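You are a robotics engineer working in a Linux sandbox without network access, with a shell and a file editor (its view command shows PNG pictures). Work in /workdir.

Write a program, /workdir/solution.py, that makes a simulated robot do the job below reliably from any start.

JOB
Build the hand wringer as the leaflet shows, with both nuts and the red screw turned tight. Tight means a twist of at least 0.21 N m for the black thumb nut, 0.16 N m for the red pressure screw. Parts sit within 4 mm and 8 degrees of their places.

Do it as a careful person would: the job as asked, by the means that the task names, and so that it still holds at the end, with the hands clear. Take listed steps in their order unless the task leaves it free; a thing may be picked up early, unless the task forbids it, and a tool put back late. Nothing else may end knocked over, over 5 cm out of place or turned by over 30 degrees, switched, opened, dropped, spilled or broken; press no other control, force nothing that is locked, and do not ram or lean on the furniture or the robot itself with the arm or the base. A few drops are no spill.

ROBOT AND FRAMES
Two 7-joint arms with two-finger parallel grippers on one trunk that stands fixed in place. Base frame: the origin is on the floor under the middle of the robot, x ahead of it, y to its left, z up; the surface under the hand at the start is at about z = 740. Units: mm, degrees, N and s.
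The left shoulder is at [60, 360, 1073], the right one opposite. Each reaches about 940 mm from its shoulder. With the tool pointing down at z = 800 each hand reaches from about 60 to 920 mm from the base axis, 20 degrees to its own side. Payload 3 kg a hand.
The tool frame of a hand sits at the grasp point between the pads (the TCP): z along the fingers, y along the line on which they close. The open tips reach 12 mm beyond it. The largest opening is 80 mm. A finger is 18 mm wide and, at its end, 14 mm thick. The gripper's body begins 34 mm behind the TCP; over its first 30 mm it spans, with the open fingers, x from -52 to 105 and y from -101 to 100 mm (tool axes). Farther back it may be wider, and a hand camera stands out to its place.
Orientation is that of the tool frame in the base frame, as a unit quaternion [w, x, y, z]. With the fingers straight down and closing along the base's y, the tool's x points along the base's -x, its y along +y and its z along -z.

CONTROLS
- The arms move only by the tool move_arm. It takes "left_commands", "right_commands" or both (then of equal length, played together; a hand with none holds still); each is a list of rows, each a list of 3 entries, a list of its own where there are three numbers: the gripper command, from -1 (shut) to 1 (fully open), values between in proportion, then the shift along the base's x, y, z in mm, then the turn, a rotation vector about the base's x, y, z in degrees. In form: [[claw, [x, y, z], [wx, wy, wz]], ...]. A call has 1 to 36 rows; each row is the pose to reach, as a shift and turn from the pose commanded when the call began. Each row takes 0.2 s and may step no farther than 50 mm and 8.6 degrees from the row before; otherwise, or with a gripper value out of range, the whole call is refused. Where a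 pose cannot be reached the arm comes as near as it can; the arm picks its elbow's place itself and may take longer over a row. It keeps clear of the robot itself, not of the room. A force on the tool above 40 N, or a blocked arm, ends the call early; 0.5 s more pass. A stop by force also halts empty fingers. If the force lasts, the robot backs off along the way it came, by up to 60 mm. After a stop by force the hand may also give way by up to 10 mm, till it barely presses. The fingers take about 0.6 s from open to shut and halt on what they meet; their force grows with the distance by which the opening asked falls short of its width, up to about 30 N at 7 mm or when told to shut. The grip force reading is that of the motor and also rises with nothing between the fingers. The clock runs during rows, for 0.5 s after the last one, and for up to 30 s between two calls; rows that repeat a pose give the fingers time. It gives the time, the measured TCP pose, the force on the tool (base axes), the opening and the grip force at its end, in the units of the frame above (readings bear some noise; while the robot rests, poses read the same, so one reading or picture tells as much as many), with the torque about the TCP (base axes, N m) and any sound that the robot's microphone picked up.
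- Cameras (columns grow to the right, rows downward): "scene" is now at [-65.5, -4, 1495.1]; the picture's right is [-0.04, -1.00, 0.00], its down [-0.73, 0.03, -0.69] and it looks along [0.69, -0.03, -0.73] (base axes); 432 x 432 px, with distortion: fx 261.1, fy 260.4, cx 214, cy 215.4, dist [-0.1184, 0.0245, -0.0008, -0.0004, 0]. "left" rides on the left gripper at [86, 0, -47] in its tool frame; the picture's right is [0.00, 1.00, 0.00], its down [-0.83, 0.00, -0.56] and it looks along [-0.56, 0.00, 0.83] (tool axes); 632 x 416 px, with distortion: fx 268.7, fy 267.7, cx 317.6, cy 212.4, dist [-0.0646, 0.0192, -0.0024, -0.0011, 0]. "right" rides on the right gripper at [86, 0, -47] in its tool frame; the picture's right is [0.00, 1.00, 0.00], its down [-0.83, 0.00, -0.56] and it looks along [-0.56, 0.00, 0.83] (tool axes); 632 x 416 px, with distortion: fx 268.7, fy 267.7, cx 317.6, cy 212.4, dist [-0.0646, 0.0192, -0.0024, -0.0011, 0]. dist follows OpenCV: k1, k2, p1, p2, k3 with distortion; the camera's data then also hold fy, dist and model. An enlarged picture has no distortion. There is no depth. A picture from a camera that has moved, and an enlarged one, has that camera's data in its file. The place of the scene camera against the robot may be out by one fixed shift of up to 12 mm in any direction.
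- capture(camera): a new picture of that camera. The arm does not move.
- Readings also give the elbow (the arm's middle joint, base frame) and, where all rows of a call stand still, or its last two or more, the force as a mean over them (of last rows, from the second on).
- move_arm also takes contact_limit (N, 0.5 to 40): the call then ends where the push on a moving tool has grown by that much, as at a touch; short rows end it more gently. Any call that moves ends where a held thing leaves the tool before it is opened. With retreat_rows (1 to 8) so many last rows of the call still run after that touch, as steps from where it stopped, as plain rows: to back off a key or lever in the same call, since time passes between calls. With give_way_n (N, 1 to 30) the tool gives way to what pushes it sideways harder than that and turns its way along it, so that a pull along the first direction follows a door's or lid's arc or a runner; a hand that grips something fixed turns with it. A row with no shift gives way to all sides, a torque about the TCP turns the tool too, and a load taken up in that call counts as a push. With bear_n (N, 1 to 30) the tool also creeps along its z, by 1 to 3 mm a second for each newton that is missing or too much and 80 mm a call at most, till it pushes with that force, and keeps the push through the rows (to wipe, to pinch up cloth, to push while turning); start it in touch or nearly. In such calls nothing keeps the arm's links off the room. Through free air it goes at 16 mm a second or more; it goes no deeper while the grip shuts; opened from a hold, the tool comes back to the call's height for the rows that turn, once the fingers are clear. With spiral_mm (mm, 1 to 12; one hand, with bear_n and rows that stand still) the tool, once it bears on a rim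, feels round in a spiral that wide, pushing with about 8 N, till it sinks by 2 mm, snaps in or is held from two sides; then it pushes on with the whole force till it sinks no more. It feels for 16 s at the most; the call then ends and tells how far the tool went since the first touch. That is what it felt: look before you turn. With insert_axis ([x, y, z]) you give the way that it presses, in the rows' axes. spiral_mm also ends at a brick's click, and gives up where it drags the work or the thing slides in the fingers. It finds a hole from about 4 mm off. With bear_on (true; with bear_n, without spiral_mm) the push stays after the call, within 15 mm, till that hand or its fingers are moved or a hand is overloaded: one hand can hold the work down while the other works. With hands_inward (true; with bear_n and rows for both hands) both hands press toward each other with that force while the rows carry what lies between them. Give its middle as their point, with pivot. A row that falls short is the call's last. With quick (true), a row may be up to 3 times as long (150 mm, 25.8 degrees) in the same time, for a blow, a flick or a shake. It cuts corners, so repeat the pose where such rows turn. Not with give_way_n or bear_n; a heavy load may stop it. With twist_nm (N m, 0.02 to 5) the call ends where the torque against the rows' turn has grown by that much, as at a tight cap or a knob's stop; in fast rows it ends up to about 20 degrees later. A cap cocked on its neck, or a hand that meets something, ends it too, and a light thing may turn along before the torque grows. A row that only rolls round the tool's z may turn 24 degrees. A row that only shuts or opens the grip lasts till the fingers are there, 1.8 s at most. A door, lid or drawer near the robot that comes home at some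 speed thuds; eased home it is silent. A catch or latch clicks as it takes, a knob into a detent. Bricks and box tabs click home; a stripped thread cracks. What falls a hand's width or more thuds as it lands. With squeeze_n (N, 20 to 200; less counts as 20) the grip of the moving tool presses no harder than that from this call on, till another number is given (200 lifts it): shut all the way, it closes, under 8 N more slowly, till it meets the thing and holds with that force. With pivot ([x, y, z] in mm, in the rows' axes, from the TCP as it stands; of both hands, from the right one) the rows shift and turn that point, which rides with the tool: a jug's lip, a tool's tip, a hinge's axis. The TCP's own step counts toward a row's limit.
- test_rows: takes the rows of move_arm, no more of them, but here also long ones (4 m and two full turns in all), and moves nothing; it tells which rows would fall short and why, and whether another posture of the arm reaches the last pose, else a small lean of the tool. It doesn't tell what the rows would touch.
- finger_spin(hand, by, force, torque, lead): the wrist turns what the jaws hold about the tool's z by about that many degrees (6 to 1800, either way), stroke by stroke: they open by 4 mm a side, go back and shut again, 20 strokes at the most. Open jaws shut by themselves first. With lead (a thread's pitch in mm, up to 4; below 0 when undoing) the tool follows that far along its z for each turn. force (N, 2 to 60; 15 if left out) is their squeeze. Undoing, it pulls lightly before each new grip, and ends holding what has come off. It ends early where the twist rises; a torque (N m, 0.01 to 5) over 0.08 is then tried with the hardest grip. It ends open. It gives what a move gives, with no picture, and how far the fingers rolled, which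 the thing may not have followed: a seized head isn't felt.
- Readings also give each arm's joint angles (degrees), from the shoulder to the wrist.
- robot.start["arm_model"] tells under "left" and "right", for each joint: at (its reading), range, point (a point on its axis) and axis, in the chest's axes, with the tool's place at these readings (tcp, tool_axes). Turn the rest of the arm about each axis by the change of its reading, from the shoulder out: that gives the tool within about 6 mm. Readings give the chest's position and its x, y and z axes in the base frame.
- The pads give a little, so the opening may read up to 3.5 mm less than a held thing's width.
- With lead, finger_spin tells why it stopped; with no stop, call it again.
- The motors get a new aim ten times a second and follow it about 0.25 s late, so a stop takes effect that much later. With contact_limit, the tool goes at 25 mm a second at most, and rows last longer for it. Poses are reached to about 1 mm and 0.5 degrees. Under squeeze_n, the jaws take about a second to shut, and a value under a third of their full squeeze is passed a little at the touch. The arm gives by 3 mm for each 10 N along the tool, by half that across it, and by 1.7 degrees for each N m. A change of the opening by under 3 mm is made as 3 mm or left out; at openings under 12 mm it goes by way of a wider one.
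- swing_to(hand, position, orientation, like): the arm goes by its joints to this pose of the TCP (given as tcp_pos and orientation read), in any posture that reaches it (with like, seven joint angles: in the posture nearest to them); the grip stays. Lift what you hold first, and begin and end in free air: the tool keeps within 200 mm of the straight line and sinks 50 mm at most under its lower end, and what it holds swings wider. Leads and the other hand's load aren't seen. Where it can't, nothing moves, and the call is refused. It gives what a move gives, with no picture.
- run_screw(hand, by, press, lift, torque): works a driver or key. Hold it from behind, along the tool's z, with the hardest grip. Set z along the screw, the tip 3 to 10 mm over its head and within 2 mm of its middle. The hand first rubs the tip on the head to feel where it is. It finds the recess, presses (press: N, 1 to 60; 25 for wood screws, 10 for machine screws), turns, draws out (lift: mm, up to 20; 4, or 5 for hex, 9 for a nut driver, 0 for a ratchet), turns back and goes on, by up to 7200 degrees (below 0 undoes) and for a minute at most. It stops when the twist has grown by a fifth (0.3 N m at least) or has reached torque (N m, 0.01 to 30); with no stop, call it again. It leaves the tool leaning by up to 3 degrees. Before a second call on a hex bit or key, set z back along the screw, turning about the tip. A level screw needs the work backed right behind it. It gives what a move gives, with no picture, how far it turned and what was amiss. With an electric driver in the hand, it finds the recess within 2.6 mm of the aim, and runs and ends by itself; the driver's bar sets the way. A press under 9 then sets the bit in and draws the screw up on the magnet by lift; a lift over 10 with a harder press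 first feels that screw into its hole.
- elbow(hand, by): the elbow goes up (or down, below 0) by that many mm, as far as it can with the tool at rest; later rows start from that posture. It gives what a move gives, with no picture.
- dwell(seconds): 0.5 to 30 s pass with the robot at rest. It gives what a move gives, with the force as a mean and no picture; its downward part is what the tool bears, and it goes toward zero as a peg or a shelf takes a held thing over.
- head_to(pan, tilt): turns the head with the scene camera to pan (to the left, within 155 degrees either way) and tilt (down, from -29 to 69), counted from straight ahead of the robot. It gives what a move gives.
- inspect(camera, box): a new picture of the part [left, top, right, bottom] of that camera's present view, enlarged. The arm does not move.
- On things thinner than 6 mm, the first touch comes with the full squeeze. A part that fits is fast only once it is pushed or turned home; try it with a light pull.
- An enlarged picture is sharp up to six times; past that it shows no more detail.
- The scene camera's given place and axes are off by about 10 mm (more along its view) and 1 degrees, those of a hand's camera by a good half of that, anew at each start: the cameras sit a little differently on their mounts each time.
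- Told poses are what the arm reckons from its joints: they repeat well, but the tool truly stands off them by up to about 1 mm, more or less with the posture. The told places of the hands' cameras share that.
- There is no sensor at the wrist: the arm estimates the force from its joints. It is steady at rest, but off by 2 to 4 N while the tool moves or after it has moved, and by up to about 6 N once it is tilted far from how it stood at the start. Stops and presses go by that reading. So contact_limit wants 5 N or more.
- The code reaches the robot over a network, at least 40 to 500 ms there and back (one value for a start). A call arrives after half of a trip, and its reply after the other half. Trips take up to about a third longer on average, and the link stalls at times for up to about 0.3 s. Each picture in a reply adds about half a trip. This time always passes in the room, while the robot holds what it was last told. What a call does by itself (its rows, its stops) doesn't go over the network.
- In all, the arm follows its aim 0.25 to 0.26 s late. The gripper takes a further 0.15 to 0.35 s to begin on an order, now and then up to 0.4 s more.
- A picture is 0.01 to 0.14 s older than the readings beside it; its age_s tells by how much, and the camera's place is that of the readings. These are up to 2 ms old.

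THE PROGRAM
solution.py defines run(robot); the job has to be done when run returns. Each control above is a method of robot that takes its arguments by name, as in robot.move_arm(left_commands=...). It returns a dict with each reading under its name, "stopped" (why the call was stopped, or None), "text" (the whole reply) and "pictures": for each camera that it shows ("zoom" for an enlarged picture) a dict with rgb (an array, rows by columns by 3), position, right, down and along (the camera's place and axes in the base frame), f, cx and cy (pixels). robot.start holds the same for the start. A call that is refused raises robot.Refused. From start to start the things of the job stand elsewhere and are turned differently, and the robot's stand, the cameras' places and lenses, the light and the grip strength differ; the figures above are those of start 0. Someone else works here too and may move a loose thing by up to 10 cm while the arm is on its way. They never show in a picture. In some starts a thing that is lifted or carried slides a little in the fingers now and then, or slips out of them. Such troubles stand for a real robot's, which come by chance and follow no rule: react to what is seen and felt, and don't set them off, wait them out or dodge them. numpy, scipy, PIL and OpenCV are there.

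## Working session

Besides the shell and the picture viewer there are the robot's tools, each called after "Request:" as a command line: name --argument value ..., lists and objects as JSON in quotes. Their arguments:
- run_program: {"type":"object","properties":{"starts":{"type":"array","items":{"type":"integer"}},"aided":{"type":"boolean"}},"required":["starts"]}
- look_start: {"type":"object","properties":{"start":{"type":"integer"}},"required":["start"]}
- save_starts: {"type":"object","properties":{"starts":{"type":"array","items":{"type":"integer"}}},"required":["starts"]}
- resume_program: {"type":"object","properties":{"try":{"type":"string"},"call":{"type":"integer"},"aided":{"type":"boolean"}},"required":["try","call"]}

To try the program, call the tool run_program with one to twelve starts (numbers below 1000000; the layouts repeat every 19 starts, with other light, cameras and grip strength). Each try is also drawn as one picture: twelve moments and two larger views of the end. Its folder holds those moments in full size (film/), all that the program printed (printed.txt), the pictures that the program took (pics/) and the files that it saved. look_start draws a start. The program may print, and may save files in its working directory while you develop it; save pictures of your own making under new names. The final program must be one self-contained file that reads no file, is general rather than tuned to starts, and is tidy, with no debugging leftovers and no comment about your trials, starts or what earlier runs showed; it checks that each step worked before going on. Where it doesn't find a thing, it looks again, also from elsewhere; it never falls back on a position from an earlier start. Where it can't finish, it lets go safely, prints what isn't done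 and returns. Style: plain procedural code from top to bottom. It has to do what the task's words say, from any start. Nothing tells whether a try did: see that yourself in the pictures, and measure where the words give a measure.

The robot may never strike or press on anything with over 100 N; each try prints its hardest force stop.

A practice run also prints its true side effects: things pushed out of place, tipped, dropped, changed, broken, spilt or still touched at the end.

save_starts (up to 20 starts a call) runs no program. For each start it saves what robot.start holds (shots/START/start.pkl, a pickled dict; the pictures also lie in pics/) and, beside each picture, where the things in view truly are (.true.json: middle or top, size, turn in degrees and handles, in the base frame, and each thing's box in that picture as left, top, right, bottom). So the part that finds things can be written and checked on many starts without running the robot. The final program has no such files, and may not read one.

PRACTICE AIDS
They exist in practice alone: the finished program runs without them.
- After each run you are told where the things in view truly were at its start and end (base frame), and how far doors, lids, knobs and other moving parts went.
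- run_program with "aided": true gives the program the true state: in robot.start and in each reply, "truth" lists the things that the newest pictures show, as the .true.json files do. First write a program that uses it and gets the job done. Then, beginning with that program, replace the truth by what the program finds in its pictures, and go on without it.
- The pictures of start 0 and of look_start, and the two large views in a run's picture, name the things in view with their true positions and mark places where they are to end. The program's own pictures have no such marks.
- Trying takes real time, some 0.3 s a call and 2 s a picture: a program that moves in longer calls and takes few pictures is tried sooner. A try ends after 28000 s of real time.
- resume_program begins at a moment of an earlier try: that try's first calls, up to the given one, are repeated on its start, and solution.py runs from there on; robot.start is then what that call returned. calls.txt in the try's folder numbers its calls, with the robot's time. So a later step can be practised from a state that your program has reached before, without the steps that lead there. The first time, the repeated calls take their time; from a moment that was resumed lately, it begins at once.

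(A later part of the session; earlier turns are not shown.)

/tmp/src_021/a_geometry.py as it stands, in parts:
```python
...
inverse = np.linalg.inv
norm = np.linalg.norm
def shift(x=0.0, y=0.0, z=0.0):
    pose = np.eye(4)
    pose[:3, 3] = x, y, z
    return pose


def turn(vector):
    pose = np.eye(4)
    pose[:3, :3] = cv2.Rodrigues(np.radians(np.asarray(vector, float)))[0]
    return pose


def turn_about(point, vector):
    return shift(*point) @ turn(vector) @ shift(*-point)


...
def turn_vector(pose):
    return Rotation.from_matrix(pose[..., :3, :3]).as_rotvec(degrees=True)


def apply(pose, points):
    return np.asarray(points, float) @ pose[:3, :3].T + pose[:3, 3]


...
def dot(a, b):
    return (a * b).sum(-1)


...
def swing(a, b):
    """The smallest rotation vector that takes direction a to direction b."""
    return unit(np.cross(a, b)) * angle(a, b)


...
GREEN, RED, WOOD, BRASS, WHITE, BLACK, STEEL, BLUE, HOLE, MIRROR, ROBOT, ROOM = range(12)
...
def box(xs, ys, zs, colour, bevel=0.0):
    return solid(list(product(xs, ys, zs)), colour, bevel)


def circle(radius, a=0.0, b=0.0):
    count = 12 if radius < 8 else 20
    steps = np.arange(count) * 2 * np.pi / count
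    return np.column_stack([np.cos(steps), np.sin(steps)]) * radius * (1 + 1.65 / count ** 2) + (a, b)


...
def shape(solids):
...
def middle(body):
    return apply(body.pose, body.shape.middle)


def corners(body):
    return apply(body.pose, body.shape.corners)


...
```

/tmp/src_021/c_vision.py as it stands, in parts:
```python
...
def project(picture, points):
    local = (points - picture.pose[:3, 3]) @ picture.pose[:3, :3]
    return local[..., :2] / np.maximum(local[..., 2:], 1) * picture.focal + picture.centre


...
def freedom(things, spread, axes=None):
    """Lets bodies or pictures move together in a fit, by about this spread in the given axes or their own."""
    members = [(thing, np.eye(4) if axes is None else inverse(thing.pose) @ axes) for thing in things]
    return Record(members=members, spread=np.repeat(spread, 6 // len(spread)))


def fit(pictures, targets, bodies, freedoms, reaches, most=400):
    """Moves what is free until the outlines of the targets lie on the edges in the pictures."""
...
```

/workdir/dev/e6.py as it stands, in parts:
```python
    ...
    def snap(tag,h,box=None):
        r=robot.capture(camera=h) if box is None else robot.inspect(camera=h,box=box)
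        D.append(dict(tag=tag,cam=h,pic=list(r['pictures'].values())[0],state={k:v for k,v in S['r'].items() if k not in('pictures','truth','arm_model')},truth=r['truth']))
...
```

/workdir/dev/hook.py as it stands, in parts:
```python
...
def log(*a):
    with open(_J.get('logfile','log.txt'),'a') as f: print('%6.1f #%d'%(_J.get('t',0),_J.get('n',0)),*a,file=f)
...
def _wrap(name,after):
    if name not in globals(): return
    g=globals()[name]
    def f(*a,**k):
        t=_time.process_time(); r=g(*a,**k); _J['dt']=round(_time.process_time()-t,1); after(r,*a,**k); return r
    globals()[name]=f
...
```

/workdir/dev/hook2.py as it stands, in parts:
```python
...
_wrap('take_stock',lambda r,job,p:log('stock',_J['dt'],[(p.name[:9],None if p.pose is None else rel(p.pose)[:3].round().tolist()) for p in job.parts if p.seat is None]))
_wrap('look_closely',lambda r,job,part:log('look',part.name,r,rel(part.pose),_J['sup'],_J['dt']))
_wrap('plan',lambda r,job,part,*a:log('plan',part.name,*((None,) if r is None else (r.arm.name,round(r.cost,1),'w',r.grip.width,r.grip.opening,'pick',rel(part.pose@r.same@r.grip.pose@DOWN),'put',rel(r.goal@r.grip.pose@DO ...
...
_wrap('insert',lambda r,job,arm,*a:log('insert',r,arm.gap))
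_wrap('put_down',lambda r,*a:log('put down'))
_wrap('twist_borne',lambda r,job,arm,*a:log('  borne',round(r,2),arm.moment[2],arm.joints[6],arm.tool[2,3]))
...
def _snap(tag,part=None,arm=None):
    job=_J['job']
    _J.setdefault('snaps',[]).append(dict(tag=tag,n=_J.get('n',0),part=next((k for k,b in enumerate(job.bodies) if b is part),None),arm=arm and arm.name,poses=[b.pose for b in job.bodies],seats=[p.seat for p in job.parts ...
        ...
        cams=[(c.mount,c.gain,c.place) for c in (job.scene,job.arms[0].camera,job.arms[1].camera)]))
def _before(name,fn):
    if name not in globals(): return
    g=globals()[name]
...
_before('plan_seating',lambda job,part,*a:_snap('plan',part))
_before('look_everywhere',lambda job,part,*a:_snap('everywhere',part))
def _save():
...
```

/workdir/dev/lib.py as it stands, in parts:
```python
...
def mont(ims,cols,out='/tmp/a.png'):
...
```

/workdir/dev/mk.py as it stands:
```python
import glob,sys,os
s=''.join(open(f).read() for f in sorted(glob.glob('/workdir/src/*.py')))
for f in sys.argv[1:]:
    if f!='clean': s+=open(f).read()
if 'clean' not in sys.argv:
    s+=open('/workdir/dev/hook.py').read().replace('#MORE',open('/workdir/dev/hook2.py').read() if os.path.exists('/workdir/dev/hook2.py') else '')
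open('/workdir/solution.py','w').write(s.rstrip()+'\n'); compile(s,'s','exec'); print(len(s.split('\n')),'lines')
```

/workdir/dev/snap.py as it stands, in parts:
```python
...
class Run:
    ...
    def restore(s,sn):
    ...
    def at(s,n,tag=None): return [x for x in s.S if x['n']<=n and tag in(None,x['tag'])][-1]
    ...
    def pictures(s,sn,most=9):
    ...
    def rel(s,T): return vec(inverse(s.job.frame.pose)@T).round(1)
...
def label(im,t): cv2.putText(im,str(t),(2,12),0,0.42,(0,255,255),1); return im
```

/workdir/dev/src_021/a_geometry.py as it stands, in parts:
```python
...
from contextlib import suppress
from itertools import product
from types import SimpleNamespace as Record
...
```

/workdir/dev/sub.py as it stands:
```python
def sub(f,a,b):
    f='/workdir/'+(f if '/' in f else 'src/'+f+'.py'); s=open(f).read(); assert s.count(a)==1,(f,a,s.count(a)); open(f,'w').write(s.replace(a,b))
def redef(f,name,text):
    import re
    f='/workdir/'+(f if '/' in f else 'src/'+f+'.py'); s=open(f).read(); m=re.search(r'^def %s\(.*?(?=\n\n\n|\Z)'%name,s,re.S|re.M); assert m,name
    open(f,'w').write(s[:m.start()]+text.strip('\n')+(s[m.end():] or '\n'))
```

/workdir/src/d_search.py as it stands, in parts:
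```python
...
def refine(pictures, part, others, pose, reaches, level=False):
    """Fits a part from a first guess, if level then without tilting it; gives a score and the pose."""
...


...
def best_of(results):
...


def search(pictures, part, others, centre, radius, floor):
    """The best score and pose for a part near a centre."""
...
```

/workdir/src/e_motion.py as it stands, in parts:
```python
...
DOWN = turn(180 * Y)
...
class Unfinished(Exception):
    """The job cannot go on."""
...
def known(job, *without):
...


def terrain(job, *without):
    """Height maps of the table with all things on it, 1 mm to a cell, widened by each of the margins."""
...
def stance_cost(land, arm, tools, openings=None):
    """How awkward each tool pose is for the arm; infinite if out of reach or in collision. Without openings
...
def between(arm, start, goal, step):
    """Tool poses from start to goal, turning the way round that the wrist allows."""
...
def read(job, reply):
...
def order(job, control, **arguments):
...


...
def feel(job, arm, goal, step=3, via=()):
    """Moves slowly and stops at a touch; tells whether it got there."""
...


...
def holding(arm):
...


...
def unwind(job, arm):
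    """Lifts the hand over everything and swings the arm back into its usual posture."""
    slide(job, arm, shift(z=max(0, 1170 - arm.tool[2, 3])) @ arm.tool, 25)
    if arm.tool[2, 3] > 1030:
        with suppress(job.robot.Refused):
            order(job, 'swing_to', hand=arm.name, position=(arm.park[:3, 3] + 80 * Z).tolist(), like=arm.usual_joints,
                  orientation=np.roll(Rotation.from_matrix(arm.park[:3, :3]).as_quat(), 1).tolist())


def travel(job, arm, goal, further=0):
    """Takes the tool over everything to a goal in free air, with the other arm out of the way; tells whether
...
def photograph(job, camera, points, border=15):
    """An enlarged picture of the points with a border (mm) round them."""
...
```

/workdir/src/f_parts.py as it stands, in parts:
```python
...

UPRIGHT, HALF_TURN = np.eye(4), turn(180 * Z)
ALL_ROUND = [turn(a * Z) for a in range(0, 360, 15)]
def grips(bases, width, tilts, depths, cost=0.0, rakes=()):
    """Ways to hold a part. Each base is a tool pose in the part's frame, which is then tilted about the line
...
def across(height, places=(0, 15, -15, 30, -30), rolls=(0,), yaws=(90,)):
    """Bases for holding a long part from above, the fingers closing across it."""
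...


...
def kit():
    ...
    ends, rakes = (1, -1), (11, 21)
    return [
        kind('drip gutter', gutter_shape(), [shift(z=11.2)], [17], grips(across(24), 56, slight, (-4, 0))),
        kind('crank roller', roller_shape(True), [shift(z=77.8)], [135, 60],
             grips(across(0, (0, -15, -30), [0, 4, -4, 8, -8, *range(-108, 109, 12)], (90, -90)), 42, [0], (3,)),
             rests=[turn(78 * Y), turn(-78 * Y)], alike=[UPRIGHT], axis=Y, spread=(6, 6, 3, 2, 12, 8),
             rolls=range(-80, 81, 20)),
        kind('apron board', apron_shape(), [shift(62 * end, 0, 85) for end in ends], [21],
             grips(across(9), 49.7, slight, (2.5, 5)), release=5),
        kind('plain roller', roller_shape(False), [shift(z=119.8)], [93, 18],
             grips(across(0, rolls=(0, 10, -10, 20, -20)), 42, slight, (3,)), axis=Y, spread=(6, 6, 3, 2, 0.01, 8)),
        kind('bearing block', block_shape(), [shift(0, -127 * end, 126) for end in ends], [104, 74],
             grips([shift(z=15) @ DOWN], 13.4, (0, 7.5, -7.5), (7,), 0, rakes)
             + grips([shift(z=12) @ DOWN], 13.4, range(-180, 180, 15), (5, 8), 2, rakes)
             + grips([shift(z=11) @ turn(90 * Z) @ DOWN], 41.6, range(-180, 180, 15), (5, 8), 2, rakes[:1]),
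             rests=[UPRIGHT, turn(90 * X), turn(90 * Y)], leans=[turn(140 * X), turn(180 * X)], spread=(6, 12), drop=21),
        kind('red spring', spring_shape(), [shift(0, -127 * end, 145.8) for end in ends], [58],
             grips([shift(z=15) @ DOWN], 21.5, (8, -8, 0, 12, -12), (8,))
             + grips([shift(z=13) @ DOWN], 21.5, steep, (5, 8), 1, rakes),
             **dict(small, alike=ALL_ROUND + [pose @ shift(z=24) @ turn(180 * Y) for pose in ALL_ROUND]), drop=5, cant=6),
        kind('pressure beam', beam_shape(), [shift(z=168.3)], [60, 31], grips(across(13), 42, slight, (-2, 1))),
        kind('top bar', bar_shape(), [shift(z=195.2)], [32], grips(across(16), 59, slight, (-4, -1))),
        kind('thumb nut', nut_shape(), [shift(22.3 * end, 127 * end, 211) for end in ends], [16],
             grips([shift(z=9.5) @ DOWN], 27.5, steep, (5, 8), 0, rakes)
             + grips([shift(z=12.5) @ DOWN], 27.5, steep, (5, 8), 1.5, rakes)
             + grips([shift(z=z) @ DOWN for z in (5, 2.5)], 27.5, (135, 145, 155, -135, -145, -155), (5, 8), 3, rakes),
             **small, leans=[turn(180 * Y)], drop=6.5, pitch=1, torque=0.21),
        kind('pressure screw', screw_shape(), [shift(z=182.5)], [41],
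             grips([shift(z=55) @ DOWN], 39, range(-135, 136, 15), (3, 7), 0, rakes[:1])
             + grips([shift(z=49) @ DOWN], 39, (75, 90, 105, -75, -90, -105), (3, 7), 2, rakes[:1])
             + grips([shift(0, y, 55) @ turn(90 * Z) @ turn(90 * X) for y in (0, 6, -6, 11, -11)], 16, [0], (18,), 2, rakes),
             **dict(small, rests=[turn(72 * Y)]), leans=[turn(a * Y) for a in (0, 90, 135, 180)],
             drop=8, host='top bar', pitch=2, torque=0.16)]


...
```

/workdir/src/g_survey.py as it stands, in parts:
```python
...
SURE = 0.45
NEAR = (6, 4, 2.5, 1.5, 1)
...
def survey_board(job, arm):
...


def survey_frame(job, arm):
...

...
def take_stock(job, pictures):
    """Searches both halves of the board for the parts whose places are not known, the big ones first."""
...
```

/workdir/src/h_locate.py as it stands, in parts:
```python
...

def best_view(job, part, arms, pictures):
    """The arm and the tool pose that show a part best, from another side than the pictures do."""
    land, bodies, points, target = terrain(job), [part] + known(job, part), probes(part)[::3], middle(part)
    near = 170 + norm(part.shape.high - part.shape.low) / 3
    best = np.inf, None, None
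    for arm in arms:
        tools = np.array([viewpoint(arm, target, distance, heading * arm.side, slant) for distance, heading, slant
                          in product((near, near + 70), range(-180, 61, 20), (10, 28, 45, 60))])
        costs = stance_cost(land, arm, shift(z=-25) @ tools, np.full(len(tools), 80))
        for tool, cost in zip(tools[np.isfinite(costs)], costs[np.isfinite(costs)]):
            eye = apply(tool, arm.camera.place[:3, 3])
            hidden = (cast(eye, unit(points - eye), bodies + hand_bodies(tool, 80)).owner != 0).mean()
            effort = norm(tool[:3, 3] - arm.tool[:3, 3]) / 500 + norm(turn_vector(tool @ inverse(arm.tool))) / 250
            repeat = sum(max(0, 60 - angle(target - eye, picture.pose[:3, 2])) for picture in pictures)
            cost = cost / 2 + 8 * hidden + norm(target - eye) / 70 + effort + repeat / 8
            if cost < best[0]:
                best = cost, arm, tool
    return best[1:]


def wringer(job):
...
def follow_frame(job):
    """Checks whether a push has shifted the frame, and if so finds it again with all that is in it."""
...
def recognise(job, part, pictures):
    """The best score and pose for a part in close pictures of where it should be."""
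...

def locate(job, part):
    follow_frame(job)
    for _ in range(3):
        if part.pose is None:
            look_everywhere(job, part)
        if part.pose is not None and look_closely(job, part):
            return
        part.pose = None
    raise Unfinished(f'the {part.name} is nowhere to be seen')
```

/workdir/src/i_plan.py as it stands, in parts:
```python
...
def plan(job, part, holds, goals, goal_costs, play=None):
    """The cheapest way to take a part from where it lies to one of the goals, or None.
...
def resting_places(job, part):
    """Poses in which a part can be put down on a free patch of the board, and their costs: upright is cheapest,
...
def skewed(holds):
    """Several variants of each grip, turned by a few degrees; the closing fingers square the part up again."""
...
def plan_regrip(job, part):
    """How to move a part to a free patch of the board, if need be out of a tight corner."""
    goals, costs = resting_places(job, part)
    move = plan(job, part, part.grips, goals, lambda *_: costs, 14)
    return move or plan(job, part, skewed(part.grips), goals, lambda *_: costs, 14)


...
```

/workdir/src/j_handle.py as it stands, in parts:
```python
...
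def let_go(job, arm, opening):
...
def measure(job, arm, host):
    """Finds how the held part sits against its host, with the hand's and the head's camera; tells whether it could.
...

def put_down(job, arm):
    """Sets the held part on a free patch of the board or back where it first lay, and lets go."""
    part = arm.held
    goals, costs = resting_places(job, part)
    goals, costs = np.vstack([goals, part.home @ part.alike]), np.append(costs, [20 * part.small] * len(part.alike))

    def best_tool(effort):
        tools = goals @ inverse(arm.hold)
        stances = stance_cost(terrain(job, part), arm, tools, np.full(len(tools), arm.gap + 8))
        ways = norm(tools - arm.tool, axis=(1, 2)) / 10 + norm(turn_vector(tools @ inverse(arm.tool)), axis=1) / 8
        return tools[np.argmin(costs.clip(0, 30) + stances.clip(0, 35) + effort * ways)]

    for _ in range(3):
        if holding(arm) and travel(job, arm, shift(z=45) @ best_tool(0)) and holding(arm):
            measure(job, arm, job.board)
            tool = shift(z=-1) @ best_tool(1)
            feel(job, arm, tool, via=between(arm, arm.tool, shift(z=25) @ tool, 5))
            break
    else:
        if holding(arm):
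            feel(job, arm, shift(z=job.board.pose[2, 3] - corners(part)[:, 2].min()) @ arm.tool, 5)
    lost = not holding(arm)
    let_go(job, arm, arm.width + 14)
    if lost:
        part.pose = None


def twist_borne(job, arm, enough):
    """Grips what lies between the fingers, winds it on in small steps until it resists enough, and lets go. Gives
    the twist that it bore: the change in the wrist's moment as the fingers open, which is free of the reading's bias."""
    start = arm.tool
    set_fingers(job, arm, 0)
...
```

```bash
cd /workdir && cat dev/k1.py | head -40; cat > dev/p2.py <<'E'
exec(open('/workdir/dev/snap.py').read())
r=Run('026_start218'); sn=r.at(540,'everywhere'); job,part,arm=r.restore(sn); P=r.pictures(sn,12)
ims=[]
for p in P:
    im=np.ascontiguousarray(p.rgb.clip(0,255).astype(np.uint8)[...,::-1]); u=project(p,np.array([700,145,750.])); cv2.circle(im,tuple(int(v) for v in u),16,(0,255,255),1); ims.append(label(im,p.n))
mont(ims,3)
E
OMP_NUM_THREADS=1 python3 dev/p2.py
```

```text
exec(open('/workdir/dev/lib.py').read())
def records(d):
    out=[]; f=open(d+'/rec.pkl','rb')
    try:
        while True: out.append(pickle.load(f))
    except EOFError: return out
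def fk(model,q,chest):
    T=shift(*chest); pts=[]; axs=[]
    J=[dict(point=p,axis=a,at=t) for p,a,t in zip(model['point'],model['axis'],model['at'])]
    for j,a in zip(J,q):
        pts.append(apply(T,j['point'])); axs.append(T[:3,:3]@j['axis']); T=T@turn_about(np.array(j['point'],float),np.array(j['axis'])*(a-j['at']))
    return np.array(pts),np.array(axs)
def samples(pat):
  D=[]
  for d in sorted(glob.glob(pat)):
    R=records(d); job=Record(arms=[Record(name=n,side=s,shoulder=np.array([60,360*s,1073]),held=None) for n,s in (('left',1),('right',-1))])
    for l in open(d+'/log.txt'):
        if 'POSE' in l and 'True' in l:
            n,k,r=R[int(l.split('#')[1].split()[0])]; read(job,r); arm=job.arms['right' in l]
            D.append((d[-2:],Record(**vars(arm)),*fk(R[0][2]['arm_model'][arm.name],arm.joints,(0,0,1073))))
  return D
if sys.argv[0].endswith('k1.py'):
  D=samples(sys.argv[1])
  print('now vs fk',max(norm(forearm_now(a)[:3,3]-P[5]) for d,a,P,A in D),max(angle(forearm_now(a)[:3,0],a.side*A[4]) for d,a,P,A in D),max(angle(forearm_now(a)[:3,1],-a.side*A[5]) for d,a,P,A in D))
  for BLEND in (0,.1,.2,.6,.4):
    E=[norm(posture(a,a.tool[None])[0][0][:3,3]-P[5]) for d,a,P,A in D]; print(BLEND,np.percentile(E,[50,80,90,95,100]))
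  for (d,a,P,A),e in zip(D,E):
    if e>15 or abs(a.joints[2])>60: print(d,a.name[0],a.tool[:3,3].round(),a.tool[:3,2].round(2),a.joints.round(),round(e),posture(a,a.tool[None])[1].round(1))
```

View /tmp/a.png

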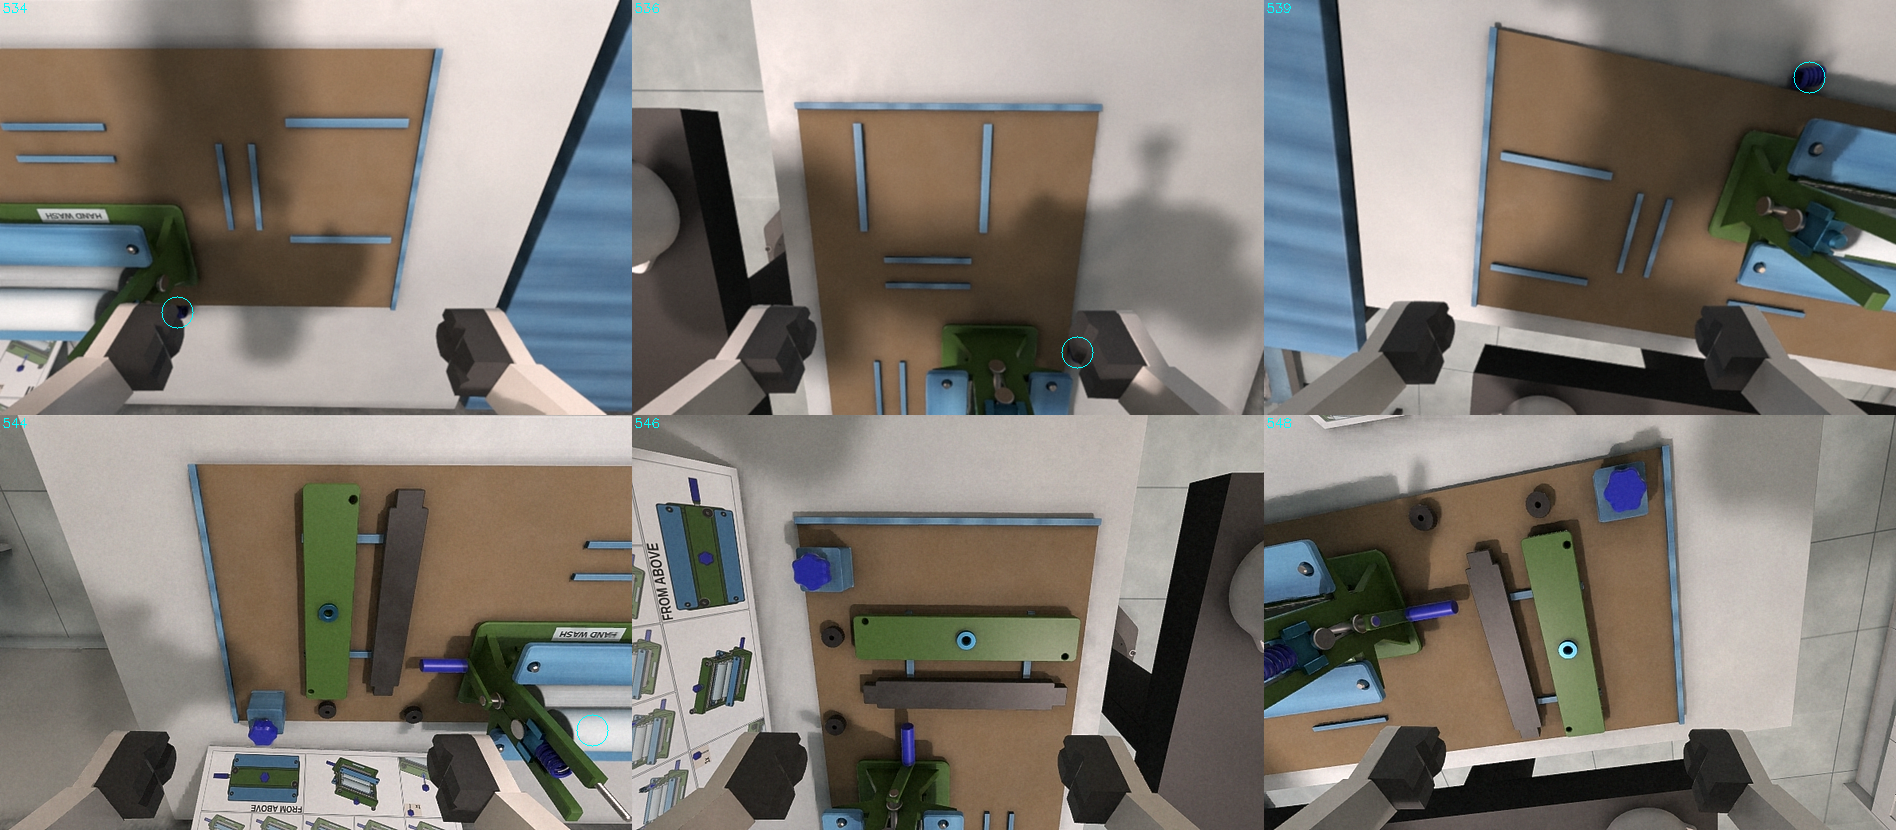

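```bash
cd /workdir && cat > dev/p3.py <<'E'
exec(open('/workdir/dev/snap.py').read())
r=Run('026_start218'); sn=r.at(540,'everywhere'); job,part,arm=r.restore(sn)
F=job.frame.pose
import time
for x,y,z in ((131,95,-9),(131,0,-9),(100,60,0),(82,100,0),(-82,50,0),(-105,0,0),(0,156,0),(40,165,0),(0,180,0),(62,40,93.6),(200,100,-9),(300,200,-9)):
    out=[]
    for rest in (UPRIGHT,turn(90*Y),turn(90*X)):
        T=rest@shift(*-part.shape.middle); T=shift(x,y,z-apply(T,part.shape.corners)[:,2].min())@T
        part.pose=F@T; m=plan_regrip(job,part); out.append(m and round(m.cost,1))
    print(x,y,z,out,flush=True)
E
OMP_NUM_THREADS=1 python3 dev/p3.py &
cat > dev/p4.py <<'E'
exec(open('/workdir/dev/snap.py').read())
r=Run('026_start24')
seen=set()
for sn in r.S:
    if sn['tag']=='measure':
        job,part,arm=r.restore(sn)
        if part.name in seen: continue
        seen.add(part.name); print(part.name,r.R[sn['n']][2][arm.name+'_contact_force'])
r=Run('026_start213'); print(r.R[244][2]['text'][:900])
E
OMP_NUM_THREADS=1 python3 dev/p4.py; wait
```

```text
drip gutter [1.7, 1.5, -2.1]
crank roller [1.6, 0.6, -5.8]
apron board [-0.1, -0.9, -2.0]
plain roller [-0.7, 0.0, -4.7]
bearing block [-1.0, 0.4, -1.5]
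red spring [-0.2, 0.2, -1.6]
pressure beam [1.1, 0.0, -1.2]
top bar [1.7, -1.9, -1.7]
thumb nut [1.3, 1.6, 0.1]
pressure screw [2.4, -0.8, 0.5]
time_s: 459.9
left_tcp_pos: [563.9, -70.7, 1022.8]
left_orientation: [-0.002, 0.703, 0.711, 0.001]
left_contact_force: [0.1, -1.0, -5.9]
left_moment: [-0.11, 0.07, 0.02]
left_opening: 41.5
left_grip_force: 44.9
left_joint angles: [163.9, -65.5, -91.0, 90.2, -65.5, 89.4, -15.6]
left_elbow: [360.1, 361.1, 1203.0]
left hand out of reach, approached as far as the arm can: row 1 (row 1: joint 1 at its end (1 is at the shoulder); short by 10.0 mm and 0.0 degrees)
right_tcp_pos: [400.3, -480.1, 1100.2]
right_orientation: [-0.003, -0.5, 0.866, -0.001]
right_contact_force: [0.7, 0.4, -0.6]
right_moment: [0.14, 0.2, -0.01]
right_opening: 79.7
right_grip_force: 0.0
right_joint angles: [-30.5, -35.4, 9.8, 147.5, 5.9, 67.7, -84.6]
right_elbow: [-34.1, -289.0, 1378.0]
left joints allow a turn about the tool's z of: [190.0, -130.0]
chest position: [0.1, -0.1, 1073.0]
chest axes: [[1.0, 0.0, -0.0001], [
131 95 -9 [np.float64(7.9), np.float64(14.2), None]
131 0 -9 [np.float64(9.4), np.float64(17.7), None]
100 60 0 [np.float64(15.5), None, None]
82 100 0 [None, None, None]
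-82 50 0 [None, None, None]
-105 0 0 [np.float64(19.6), np.float64(29.8), None]
0 156 0 [None, None, None]
40 165 0 [np.float64(14.5), None, np.float64(17.7)]
0 180 0 [np.float64(12.6), None, np.float64(17.5)]
62 40 93.6 [np.float64(4.6), np.float64(11.5), np.float64(16.1)]
200 100 -9 [np.float64(3.2), np.float64(17.5), np.float64(12.7)]
300 200 -9 [np.float64(5.7), np.float64(27.4), np.float64(24.5)]
```

```bash
cd /workdir; for s in 200 212; do dev/F 026_start$s | awk '/DONE thumb nut/{n++} n>=2' | cut -c1-190 | grep -v measure | head -40; tail -c 1500 runs/026_start$s/printed.txt; done; grep -h "crank" runs/026_start*/printed.txt | head
```

```text
1806.5 #846 DONE thumb nut [0.3 0.1]
1818.7 #852 look crank roller True [0.8 0.9 77.7 -0.3 -6.7 0.1] 0.81 1.7
1818.7 #852 plan crank roller right 17.1 w 17.6 31.6 pick [6.9 -202.4 29.3 -5.6 -5. 90.] put [1.1 -202.4 29. -0.3 0.2 90.1] 0.3
1833.5 #856 move_arm right [570.9, -253.5, 791.9] F [0.8, 0.2, 1.4] o 31.1 r18 touch
1836.4 #858 grasp False 31.1 [0.3 -0.7 77.8 -0.3 -6.7 0.4] 0.64
1849.3 #864 look crank roller True [0.9 0.8 77.6 -0.4 -6.8 0.1] 0.77 1.8
1849.3 #864 plan crank roller right 20.7 w 17.6 31.6 pick [7.9 -206.1 28. 32.6 37.4 -86.2] put [1.8 -206.1 27.6 27.7 42.6 -88.6] 0.4
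1865.8 #870 grasp True 17.5 [-0. 0.2 77.8 -0.3 -6.8 0.5] 0.53
1886.3 #879 look crank roller True [0.3 0.9 77.4 -0.4 -5.8 0.1] 0.8 1.9
1886.3 #879 plan crank roller right 20.5 w 17.6 31.6 pick [6.5 -206. 28.2 31.8 38.1 -86.5] put [1.4 -206. 27.8 27.6 42.5 -88.6] 0.4
1906.3 #886 grasp True 17.5 [-1.7 0.1 77.8 -0.4 -5.8 0.8] 0.54
1926.4 #895 look crank roller True [0.3 0.7 77.8 -0.3 -5.7 0.] 0.78 1.8
1926.4 #895 plan crank roller right 20.6 w 17.6 31.6 pick [6.1 -206.1 27.6 31.9 38.3 -86.6] put [1. -206.1 27.3 27.8 42.6 -88.6] 0.4
1946.3 #902 grasp True 17.5 [-0.5 0. 77.8 -0.3 -5.7 0.4] 0.52
1951.3 #905 crank -0.2 frame [564.61 -49.8 -0.05]
1964.7 #912 look pressure screw True [80.5 -430.1 3.8 -0. -0.1 89.9] 0.96 1.3
1964.7 #912 plan pressure screw right 0.3 w 39 53 pick [80.4 -430.1 61.8 0. -0.1 29.9] put [0.4 -0. 248.5 -0.5 -0.3 119.9] 0.5
1978.3 #917 grasp True 38.8 [80.6 -429.9 3.8 0. -0.1 29.8] 0.95
1998.7 #933 move_arm right [565.3, -50.1, 998.5] F [1.3, 0.0, -0.3] o 38.8 r12 touch
1998.7 #935 insert True 38.8
2041.7 #936 finger_spin right [565.4, -50.0, 993.9] F [2.0, 0.1, 0.0] o 58.8 720.0 
2062.0 #950 borne 0.11 0.15 -84.5 994.7
2075.8 #962 borne 0.02 0.14 -83.8 993.8
2125.2 #963 finger_spin right [565.2, -50.4, 990.0] F [0.9, 0.7, -1.0] o 59.1 626.0 the twist at the wrist rose to the torque asked for
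2135.6 #971 borne 0.37 -0.01 -83.4 991.0
2139.3 #973 tighten True
2149.3 #979 look pressure screw True [0.7 -0.3 183. -0. -0.1 119.6] 0.81 2.1
2149.3 #979 DONE pressure screw [0.8 0.1]
2158.2 #983 end cpu 400.374803083
The wringer is built.
1981.8 #871 DONE thumb nut [0.6 0.1]
1999.2 #878 look crank roller True [1. -0.6 78.6 -0.1 -7.6 0.1] 0.57 3.7
1999.2 #878 plan crank roller right 17.1 w 17.6 31.6 pick [7.9 -203.6 28.5 -6. -5.9 90.] put [1.4 -203.6 28.1 -0.1 0. 90.1] 0.4
2020.5 #883 move_arm right [620.8, -204.6, 791.0] F [1.3, 0.1, 3.5] o 31.2 r17 touch
2023.7 #885 grasp False 31.2 [-0.5 -1.6 77.8 -0. -7.6 0.4] 0.74
2038.1 #892 look crank roller True [0.9 -0.9 77.9 -0.2 -8.4 -0.1] 0.77 1.7
2038.1 #892 plan crank roller right 20.8 w 17.6 31.6 pick [8.7 -199.6 27.6 34. 36.2 -85.7] put [1.1 -199.6 27. 27.9 42.7 -88.8] 0.4
2056.3 #898 grasp True 17.6 [0.3 -1.7 77.8 -0.2 -8.4 0.2] 0.57
2078.9 #908 look crank roller True [1.4 -0.6 77.6 -0.3 -0.1 -0.3] 0.79 1.9
2078.9 #908 crank -0.1 frame [614.86 0.22 -0.]
2097.8 #917 survey frame
2114.9 #924 look pressure screw True [80. -430.2 3.7 0. -0. 89.8] 0.93 1.6
2114.9 #924 plan pressure screw right 0.3 w 39 53 pick [80. -430.2 61.7 0. -0. 29.8] put [0.2 -0.5 248.5 -0.1 -0.1 120.] 0.6
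2127.2 #928 grasp True 38.7 [80.2 -430.2 3.7 0. -0. 29.8] 0.98
2148.2 #943 insert True 38.5
2193.5 #944 finger_spin right [615.4, -0.7, 992.7] F [1.8, 0.0, 2.1] o 59.8 720.0 
2215.2 #958 borne 0.02 -0.09 -79.5 993.4
2268.0 #959 finger_spin right [615.0, -0.5, 989.4] F [-0.3, -0.2, 1.5] o 60.1 674.0 the twist at the wrist rose to the torque asked for
2281.8 #968 borne 0.53 0.11 -79.3 989.5
2285.5 #970 tighten True
2302.1 #978 survey frame
2316.0 #984 look pressure screw True [0.2 0.2 182.7 -0. -0. 119.3] 0.99 1.9
2316.0 #984 DONE pressure screw [0.3 0.]
2323.1 #986 end cpu 393.452954566
The wringer is built.
```

```bash
cd /workdir && cat > dev/p5.py <<'E'
import glob,re,sys
for d in sorted(glob.glob('/workdir/runs/'+sys.argv[1]+'*')):
    out=[]; on=False
    for l in open(d+'/log.txt'):
        v=lambda:[float(x) for x in re.search(r'\[(.*?)\]',l)[1].split()]
        if 'look crank roller True' in l and v()[2]>60: out.append('%.1f/%.1f'%(v()[0],v()[4]))
        if 'look plain roller True' in l and v()[2]>100: out.append('| P%.1f |'%v()[0])
        if ' plan ' in l: on='crank' in l and out
        if on and 'grasp' in l: out.append('g' if 'True' in l else 'GF')
    print(d[14:],*out)
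E
python3 dev/p5.py 02[46]
```

```text
024_start200 -1.2/13.8 -0.9/30.1 g -0.4/11.7 g -0.6/-10.8 g -0.3/-2.9 | P1.2 |
024_start201 0.9/-11.5 0.6/-11.1 g -1.0/-4.3 g -1.0/-0.5 | P-0.1 | -0.1/-5.2 GF -0.2/-5.6 g 0.6/-5.1 g 0.0/-5.3 g
024_start202 -0.3/26.9 -0.4/28.9 g -0.9/11.6 g -0.3/-1.0 | P0.8 | -0.5/-2.5
024_start203 -1.5/-10.9 GF -0.2/-11.3 -0.2/-11.5 g -0.6/-0.4 | P-0.6 | 1.0/11.8 g -0.1/-1.7
024_start204 -0.9/-2.8 -1.0/0.3 | P0.5 | -0.8/10.8 GF -0.7/10.7 g -0.7/2.0
024_start205 -0.4/-10.9 -0.3/-11.9 g 0.3/5.8 g 0.7/10.8 g -0.2/-10.9 g | P1.6 | 0.4/12.4 g 0.3/-0.9
024_start206 -1.6/4.8 GF -0.8/18.8 -0.8/29.9 g 0.1/11.9 g -0.7/-2.8 | P0.6 | -0.8/-11.0 g 0.0/-0.6
024_start207 -0.6/24.2 -0.6/30.0 g 0.1/11.6 g 0.5/-0.5 | P0.0 | 1.4/4.0 GF 1.3/4.3 g 1.5/4.4 g 1.4/3.8
024_start208
024_start209 -0.9/-1.2 -0.8/29.7 g 0.3/11.4 g -0.4/-11.3 g -0.9/-9.9 g | P-0.1 | 0.8/-9.5 g -0.2/-8.1 GF -0.3/-8.3 g -0.0/-7.3 g
024_start210 -0.9/5.2 -0.7/26.4 g -0.4/-0.5 | P1.4 | -0.7/-11.2 g 0.6/-0.9
024_start216 -0.6/-11.1 -0.8/-11.6 g -0.1/-0.8 | P1.3 |
026_start200 -1.2/17.2 -1.4/29.9 g -0.8/12.0 g -0.6/-10.8 g -0.8/-2.7 | P-0.2 | 0.8/-6.7 GF 0.9/-6.8 g 0.3/-5.8 g 0.3/-5.7 g
026_start208 -0.7/-7.7 -0.6/-6.6 g -0.7/-8.2 g -0.4/30.0 g -0.7/21.0 g | P1.0 | -0.5/-0.7
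026_start212 -1.1/4.2 -1.1/-4.4 g -0.4/30.0 g 0.0/12.0 g -0.6/-0.3 | P-0.4 | 1.0/-7.6 GF 0.9/-8.4 g 1.4/-0.1
026_start213 -0.8/-11.0 -1.2/-10.4 g -0.3/2.2 | P1.2 | -0.1/-10.8 g 0.6/-1.3
026_start214 -0.8/4.0 -0.9/-1.5
026_start215 -0.9/-6.4 -0.8/-10.5 g -1.1/29.8 g -0.7/0.5 | P1.1 | 0.3/11.3 GF 0.1/10.5 g 0.8/8.6 g 0.9/9.0 g
026_start216 0.2/-2.4 -0.3/-0.9 | P-0.4 | 1.3/11.3 GF 1.1/11.8 g 0.1/-0.8
026_start217 -0.9/21.2 -0.9/32.1 g -0.9/11.1 g 0.3/10.3 g 0.8/10.9 g | P0.0 | 0.8/-9.8 GF 0.8/-9.8 g 0.8/-7.8 g 0.4/-7.7 g
026_start218 -0.5/-4.7 -0.7/-1.2 | P1.2 |
026_start223 -0.8/12.0 -0.8/11.3 g -0.3/-0.8 | P0.0 | 1.4/13.0 GF 1.2/12.5 g 0.0/-1.9
026_start235 -0.2/27.8 -0.3/29.3 g -0.7/26.4 g 0.2/-11.7 g -0.7/-11.0 g | P1.3 | -0.9/-1.6
026_start24 0.7/-4.7 0.4/-10.6 g -0.5/-0.3 | P0.1 | 1.8/-9.1 g 1.5/-1.7
```

```bash
cd /workdir && cp -r src /tmp/src026 && cat > dev/e1.py <<'E'
exec(open('/workdir/dev/sub.py').read())
sub('e_motion','''            order(job, 'swing_to', hand=arm.name, position=(arm.park[:3, 3] + 80 * Z).tolist(), like=arm.usual_joints,
                  orientation=np.roll(Rotation.from_matrix(arm.park[:3, :3]).as_quat(), 1).tolist())''',
'''            order(job, 'swing_to', hand=arm.name, position=[540, 330 * arm.side, 1180], orientation=[0, 0, 1, 0],
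                  like=arm.usual_joints)''')
sub('f_parts','49.7, slight, (2.5, 5))','49.7, slight, (2.5, 5, 6.5))')
sub('f_parts','UPRIGHT, HALF_TURN = np.eye(4), turn(180 * Z)','UPRIGHT, HALF_TURN, END_TO_END = np.eye(4), turn(180 * Z), turn(90 * Z) @ turn(90 * X)')
sub('f_parts','''             + grips([shift(z=13) @ DOWN], 21.5, steep, (5, 8), 1, rakes),''','''             + grips([shift(z=13) @ DOWN], 21.5, steep, (5, 8), 1, rakes)
             + grips([shift(z=12) @ END_TO_END], 24, [0], (5, 8), 15, rakes[:1]),''')
sub('f_parts','''(5, 8), 3, rakes),
''','''(5, 8), 3, rakes)
             + grips([shift(z=7.5) @ END_TO_END], 14.8, [0], (5, 8), 15, rakes[:1]),
''')
sub('f_parts','shift(0, y, 55) @ turn(90 * Z) @ turn(90 * X) for','shift(0, y, 55) @ END_TO_END for')
redef('i_plan','skewed','''
def makeshift_grips(part):
    """Several variants of each grip, turned by a few degrees, which the closing fingers square up again,
    and on a long part moved towards an end."""
    reach = max(0, part.shape.solids[0].corners[:, 1].max() - 42)
    limits = np.array([9, 6, 7.5, 0]) if part.small else np.array([4, 12, 2, reach])
    changes = np.random.default_rng(0).uniform(-limits, limits, (max(4 * len(part.grips), 900), 4))
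    return [Record(**dict(vars(grip), pose=shift(y=change[3]) @ grip.pose @ turn(change[1] * Y),
                          start=shift(y=change[3]) @ grip.start @ turn(change[:3]),
                          cost=grip.cost + abs(change[0]) / 5 + abs(change[3]) / 10))
            for grip, change in zip(cycle(part.grips), changes)]
''')
sub('i_plan','skewed(part.grips)','makeshift_grips(part)')
sub('a_geometry','from itertools import product','from itertools import cycle, product')
redef('j_handle','put_down','''
def put_down(job, arm):
    """Sets the held part on a free patch of the board or back where it first lay, and lets go."""
    part, over = arm.held, False
    goals, costs = resting_places(job, part)
    goals = np.vstack([goals, part.home @ part.alike])
    costs = np.append(costs.clip(0, 30), [20 * part.small] * len(part.alike))
    for _ in range(7):
        if not holding(arm):
            break
        tools = goals @ inverse(arm.hold)
        stances = stance_cost(terrain(job, part), arm, tools, np.full(len(tools), arm.gap + 8))
        ways = norm((tools - arm.tool)[:, :2, 3], axis=1) / 15 + norm(turn_vector(tools @ inverse(arm.tool)), axis=1) / 8
        best = np.argmin(costs + stances.clip(0, 35) + over * ways)
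        if over and ways[best] < 3.5:
            feel(job, arm, shift(z=-1) @ tools[best], via=between(arm, arm.tool, shift(z=24) @ tools[best], 5))
            if norm((arm.tool - tools[best])[:3, 3]) < 12:
                break
            costs[best], over = costs[best] + 15, False
        else:
            over = travel(job, arm, shift(z=45) @ tools[best]) and holding(arm)
            if over:
                measure(job, arm, job.board)
    else:
        if holding(arm):
            feel(job, arm, shift(z=job.board.pose[2, 3] - corners(part)[:, 2].min()) @ arm.tool, 5)
    lost = not holding(arm)
    let_go(job, arm, arm.width + 14)
    if lost:
        part.pose = None
''')
sub('h_locate','''def best_view(job, part, arms, pictures):''','''def best_view(job, part, pictures):''')
sub('h_locate','''    for arm in arms:
        tools = np.array([viewpoint''','''    for arm in [picture.arm for picture in pictures[:1]] or job.arms:
        tools = np.array([viewpoint''')
redef('h_locate','look_closely','''
def add_view(job, body, pictures):
    """Adds to the pictures of a body one from a new side."""
    arm, tool = best_view(job, body, pictures)
    if arm is not None and travel(job, arm, tool):
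        picture = photograph(job, arm.camera, corners(body), 25)
        picture.arm = arm
        fit([picture], wringer(job), known(job), [freedom([picture], (0.7, 0.02))], (4, 2.5, 1.5))
        pictures.append(picture)


def look_closely(job, part):
    """Looks from two sides, if need be from three, at where a part should be; tells whether it is there."""
    pictures = []
    for _ in range(3):
        add_view(job, part, pictures)
        if len(pictures) > 1:
            score, pose = recognise(job, part, pictures)
            if score > SURE + 0.1 * (len(pictures) < 3):
                part.pose = pose
                return True
    return False


def confirm(job, part, pose):
    """Tells whether a part is seen at a pose; if it is not, its place counts as unknown."""
    part.pose = pose
    if pose is not None and not look_closely(job, part):
        part.pose = None
    return part.pose is not None
''')
redef('h_locate','look_everywhere','''
def look_on_board(job, part):
    """Goes over the board again, checking all loose things; tells whether the part turned up."""
    pictures = [picture for arm in job.arms for picture in survey_board(job, arm)]
    for loose in job.parts:
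        if loose.seat is None and loose.pose is not None:
            score, pose = refine(pictures, loose, known(job, loose), loose.pose, NEAR)
            loose.pose = pose if score > SURE else None
    take_stock(job, pictures)
    return confirm(job, part, part.pose)


def look_on_frame(job, part):
    """Searches the wringer, level by level; tells whether the part turned up."""
    pictures, centre = [picture for arm in job.arms for picture in survey_frame(job, arm)], job.frame.pose[:3, 3]
    score, pose = best_of(search(pictures, part, known(job), centre, 160, centre[2] + z) for z in (11, 94, 135, 175, 205))
    return score > SURE and confirm(job, part, pose)


def look_on_table(job, part):
    """Searches the table patch by patch, from the part's first place outwards; tells whether it turned up."""
    form = shape([box((-120, 120), (-120, 120), (0, 15), ROOM)])
    patches = [Record(shape=form, pose=job.frame.pose @ shift(x, y)) for x in (-140, 140, 420) for y in range(-560, 561, 280)]
    start = job.frame.pose if part.home is None else (part.home + job.frame.pose) / 2
    for patch in sorted(patches, key=lambda patch: norm(middle(patch) - start[:3, 3])):
        pictures = []
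        for _ in range(2):
            add_view(job, patch, pictures)
        if pictures:
            score, pose = search(pictures, part, known(job), middle(patch), 170, patch.pose[2, 3])
            if score > SURE - 0.1 and confirm(job, part, pose):
                return True
    return False
''')
redef('h_locate','locate','''
def locate(job, part):
    """Finds a part: where it was left, or else by ever wider searches."""
    follow_frame(job)
    if confirm(job, part, part.pose):
        return
    for _ in range(2):
        if look_on_board(job, part) or look_on_frame(job, part) or look_on_table(job, part):
            return
    raise Unfinished(f'the {part.name} is nowhere to be seen')
''')
sub('dev/hook2.py',"_before('look_everywhere',lambda job,part,*a:_snap('everywhere',part))","""_before('look_on_board',lambda job,part,*a:_snap('everywhere',part))
_before('look_on_frame',lambda job,part,*a:_snap('onframe',part))
_before('look_on_table',lambda job,part,*a:_snap('ontable',part))
_wrap('look_on_frame',lambda r,job,part:log('on frame',r))
_wrap('look_on_table',lambda r,job,part:log('on table',r))""")
E
python3 dev/e1.py && cat dev/lib.py | head -20 && python3 dev/mk.py && cat > dev/p6.py <<'E'
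exec(open('/workdir/dev/snap.py').read())
for name in ('200','212','213','215','216','217','223','24'):
    r=Run('026_start'+name)
    sn=[s for s in r.S if s['tag']=='grasp' and s['part']==4 and s['seats'][10] is not None][0]
    job,roller,arm=r.restore(sn)
    wanted = roller.pose[:3, 1] * dot(roller.pose[:3, 1], swing(roller.pose[:3, 2], Z))
    goals = np.array([turn_about(roller.pose[:3, 3], share * wanted) @ roller.pose for share in (1, 0.5)])
    out=[]
    for t in (-30,-20,-10,0,10,20,30):
        m=plan(job,roller,grips(across(-55, (-195, -203), range(-30, 31, 10)), 17.6, [t], (5,)),goals,lambda *_: np.array([0, 5]), 0)
        out.append(m and (m.arm.name[0],round(float(m.cost),1),m.grip.pose[1,2].round(2).item()))
    print(name,job.frame.pose[:2,3].round(),out)
r=Run('026_start214'); job,part,arm=r.restore(r.at(400,'plan')); import time; t=time.time(); m=plan_regrip(job,part); print(m and (m.arm.name,m.cost,r.rel(part.pose@m.same@m.grip.start@DOWN),r.rel(m.goal)),time.time()-t)
E
OMP_NUM_THREADS=1 python3 dev/p6.py & OMP_NUM_THREADS=1 python3 dev/p3.py > /tmp/p3.txt; wait; cat /tmp/p3.txt
```

```text
import sys,glob,json,pickle,time
for f in sorted(glob.glob('/workdir/src/*.py')): exec(compile(open(f).read(),f,'exec'))
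np.set_printoptions(precision=2,suppress=True,linewidth=160)
def pinhole(d):
    d=dict(d)
    if 'dist' in d:
        K=np.array([[d['f'],0,d['cx']],[0,d['fy'],d['cy']],[0,0,1]]); K2=K.copy(); K2[1,1]=d['f']
        d['rgb']=cv2.undistort(d['rgb'],K,np.array(d['dist']),None,K2)
    return d
def loadpic(f):
    c=json.load(open(f[:-4]+'.json')); c['rgb']=cv2.imread(f)[:,:,::-1].copy(); return pinhole(c)
CAMT=np.eye(4); CAMT[:3,:3]=np.array([[0,1,0],[-0.8271,0,-0.562],[-0.562,0,0.8271]]).T; CAMT[:3,3]=86,0,-47
def handb(T,w): return [Record(shape=FINGER,pose=T@turn(a*Z)@shift(y=w/2)) for a in (0,180)]+[Record(shape=PALM,pose=T)]
def mk(d,hand=True,mount=np.eye(4),gain=(1,1,1)):
    p=make_picture(pinhole(d),mount,gain,[])
    if hand: p.robot=handb(p.told@inverse(CAMT),80)
    return p
def draw(p,targets,bodies,sc=1.0):
    im=cv2.resize((255*(p.rgb.clip(0,255)/255)**0.7).astype(np.uint8),None,fx=sc,fy=sc,interpolation=cv2.INTER_CUBIC)
    for b in targets:
1694 lines
200 [565. -50.] [('r', 20.3, 0.5), ('r', 27.6, 0.34), None, ('r', 17.1, 0.0), None, None, None]
212 [615.   0.] [('r', 20.3, 0.5), ('r', 27.6, 0.34), None, ('r', 17.1, 0.0), None, None, None]
213 [565. -50.] [('r', 19.2, 0.5), ('r', 30.0, 0.34), None, None, None, None, None]
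215 [615.   0.] [('r', 20.3, 0.5), None, None, ('r', 17.3, 0.0), None, None, None]
216 [563.  50.] [('r', 23.0, 0.5), ('l', 24.2, 0.34), ('r', 24.7, 0.17), ('r', 17.3, 0.0), None, None, None]
217 [514. 100.] [('r', 20.0, 0.5), None, None, ('r', 17.7, 0.0), None, None, None]
223 [614.  -0.] [('r', 20.4, 0.5), None, None, ('r', 17.4, 0.0), None, None, None]
24 [515.   0.] [('r', 20.6, 0.5), ('r', 27.7, 0.34), None, None, None, None, None]
('right', np.float64(17.08409035460928), array([-120.3,  148.9,   20.8,   -3.8,    6.8,   99.1]), array([-170. ,  -80. ,   -0.4,   -0. ,    0. ,   30. ])) 1.7991619110107422
131 95 -9 [np.float64(7.9), np.float64(14.2), np.float64(39.2)]
131 0 -9 [np.float64(9.4), np.float64(19.2), np.float64(38.9)]
100 60 0 [None, None, np.float64(42.1)]
82 100 0 [None, None, None]
-82 50 0 [None, None, None]
-105 0 0 [np.float64(19.6), np.float64(29.8), np.float64(45.6)]
0 156 0 [None, None, None]
40 165 0 [np.float64(14.5), np.float64(42.3), np.float64(17.7)]
0 180 0 [np.float64(12.6), np.float64(44.5), np.float64(17.5)]
62 40 93.6 [np.float64(4.6), np.float64(11.5), np.float64(16.1)]
200 100 -9 [np.float64(3.2), np.float64(17.5), np.float64(12.7)]
300 200 -9 [np.float64(5.7), np.float64(27.4), np.float64(19.0)]
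```

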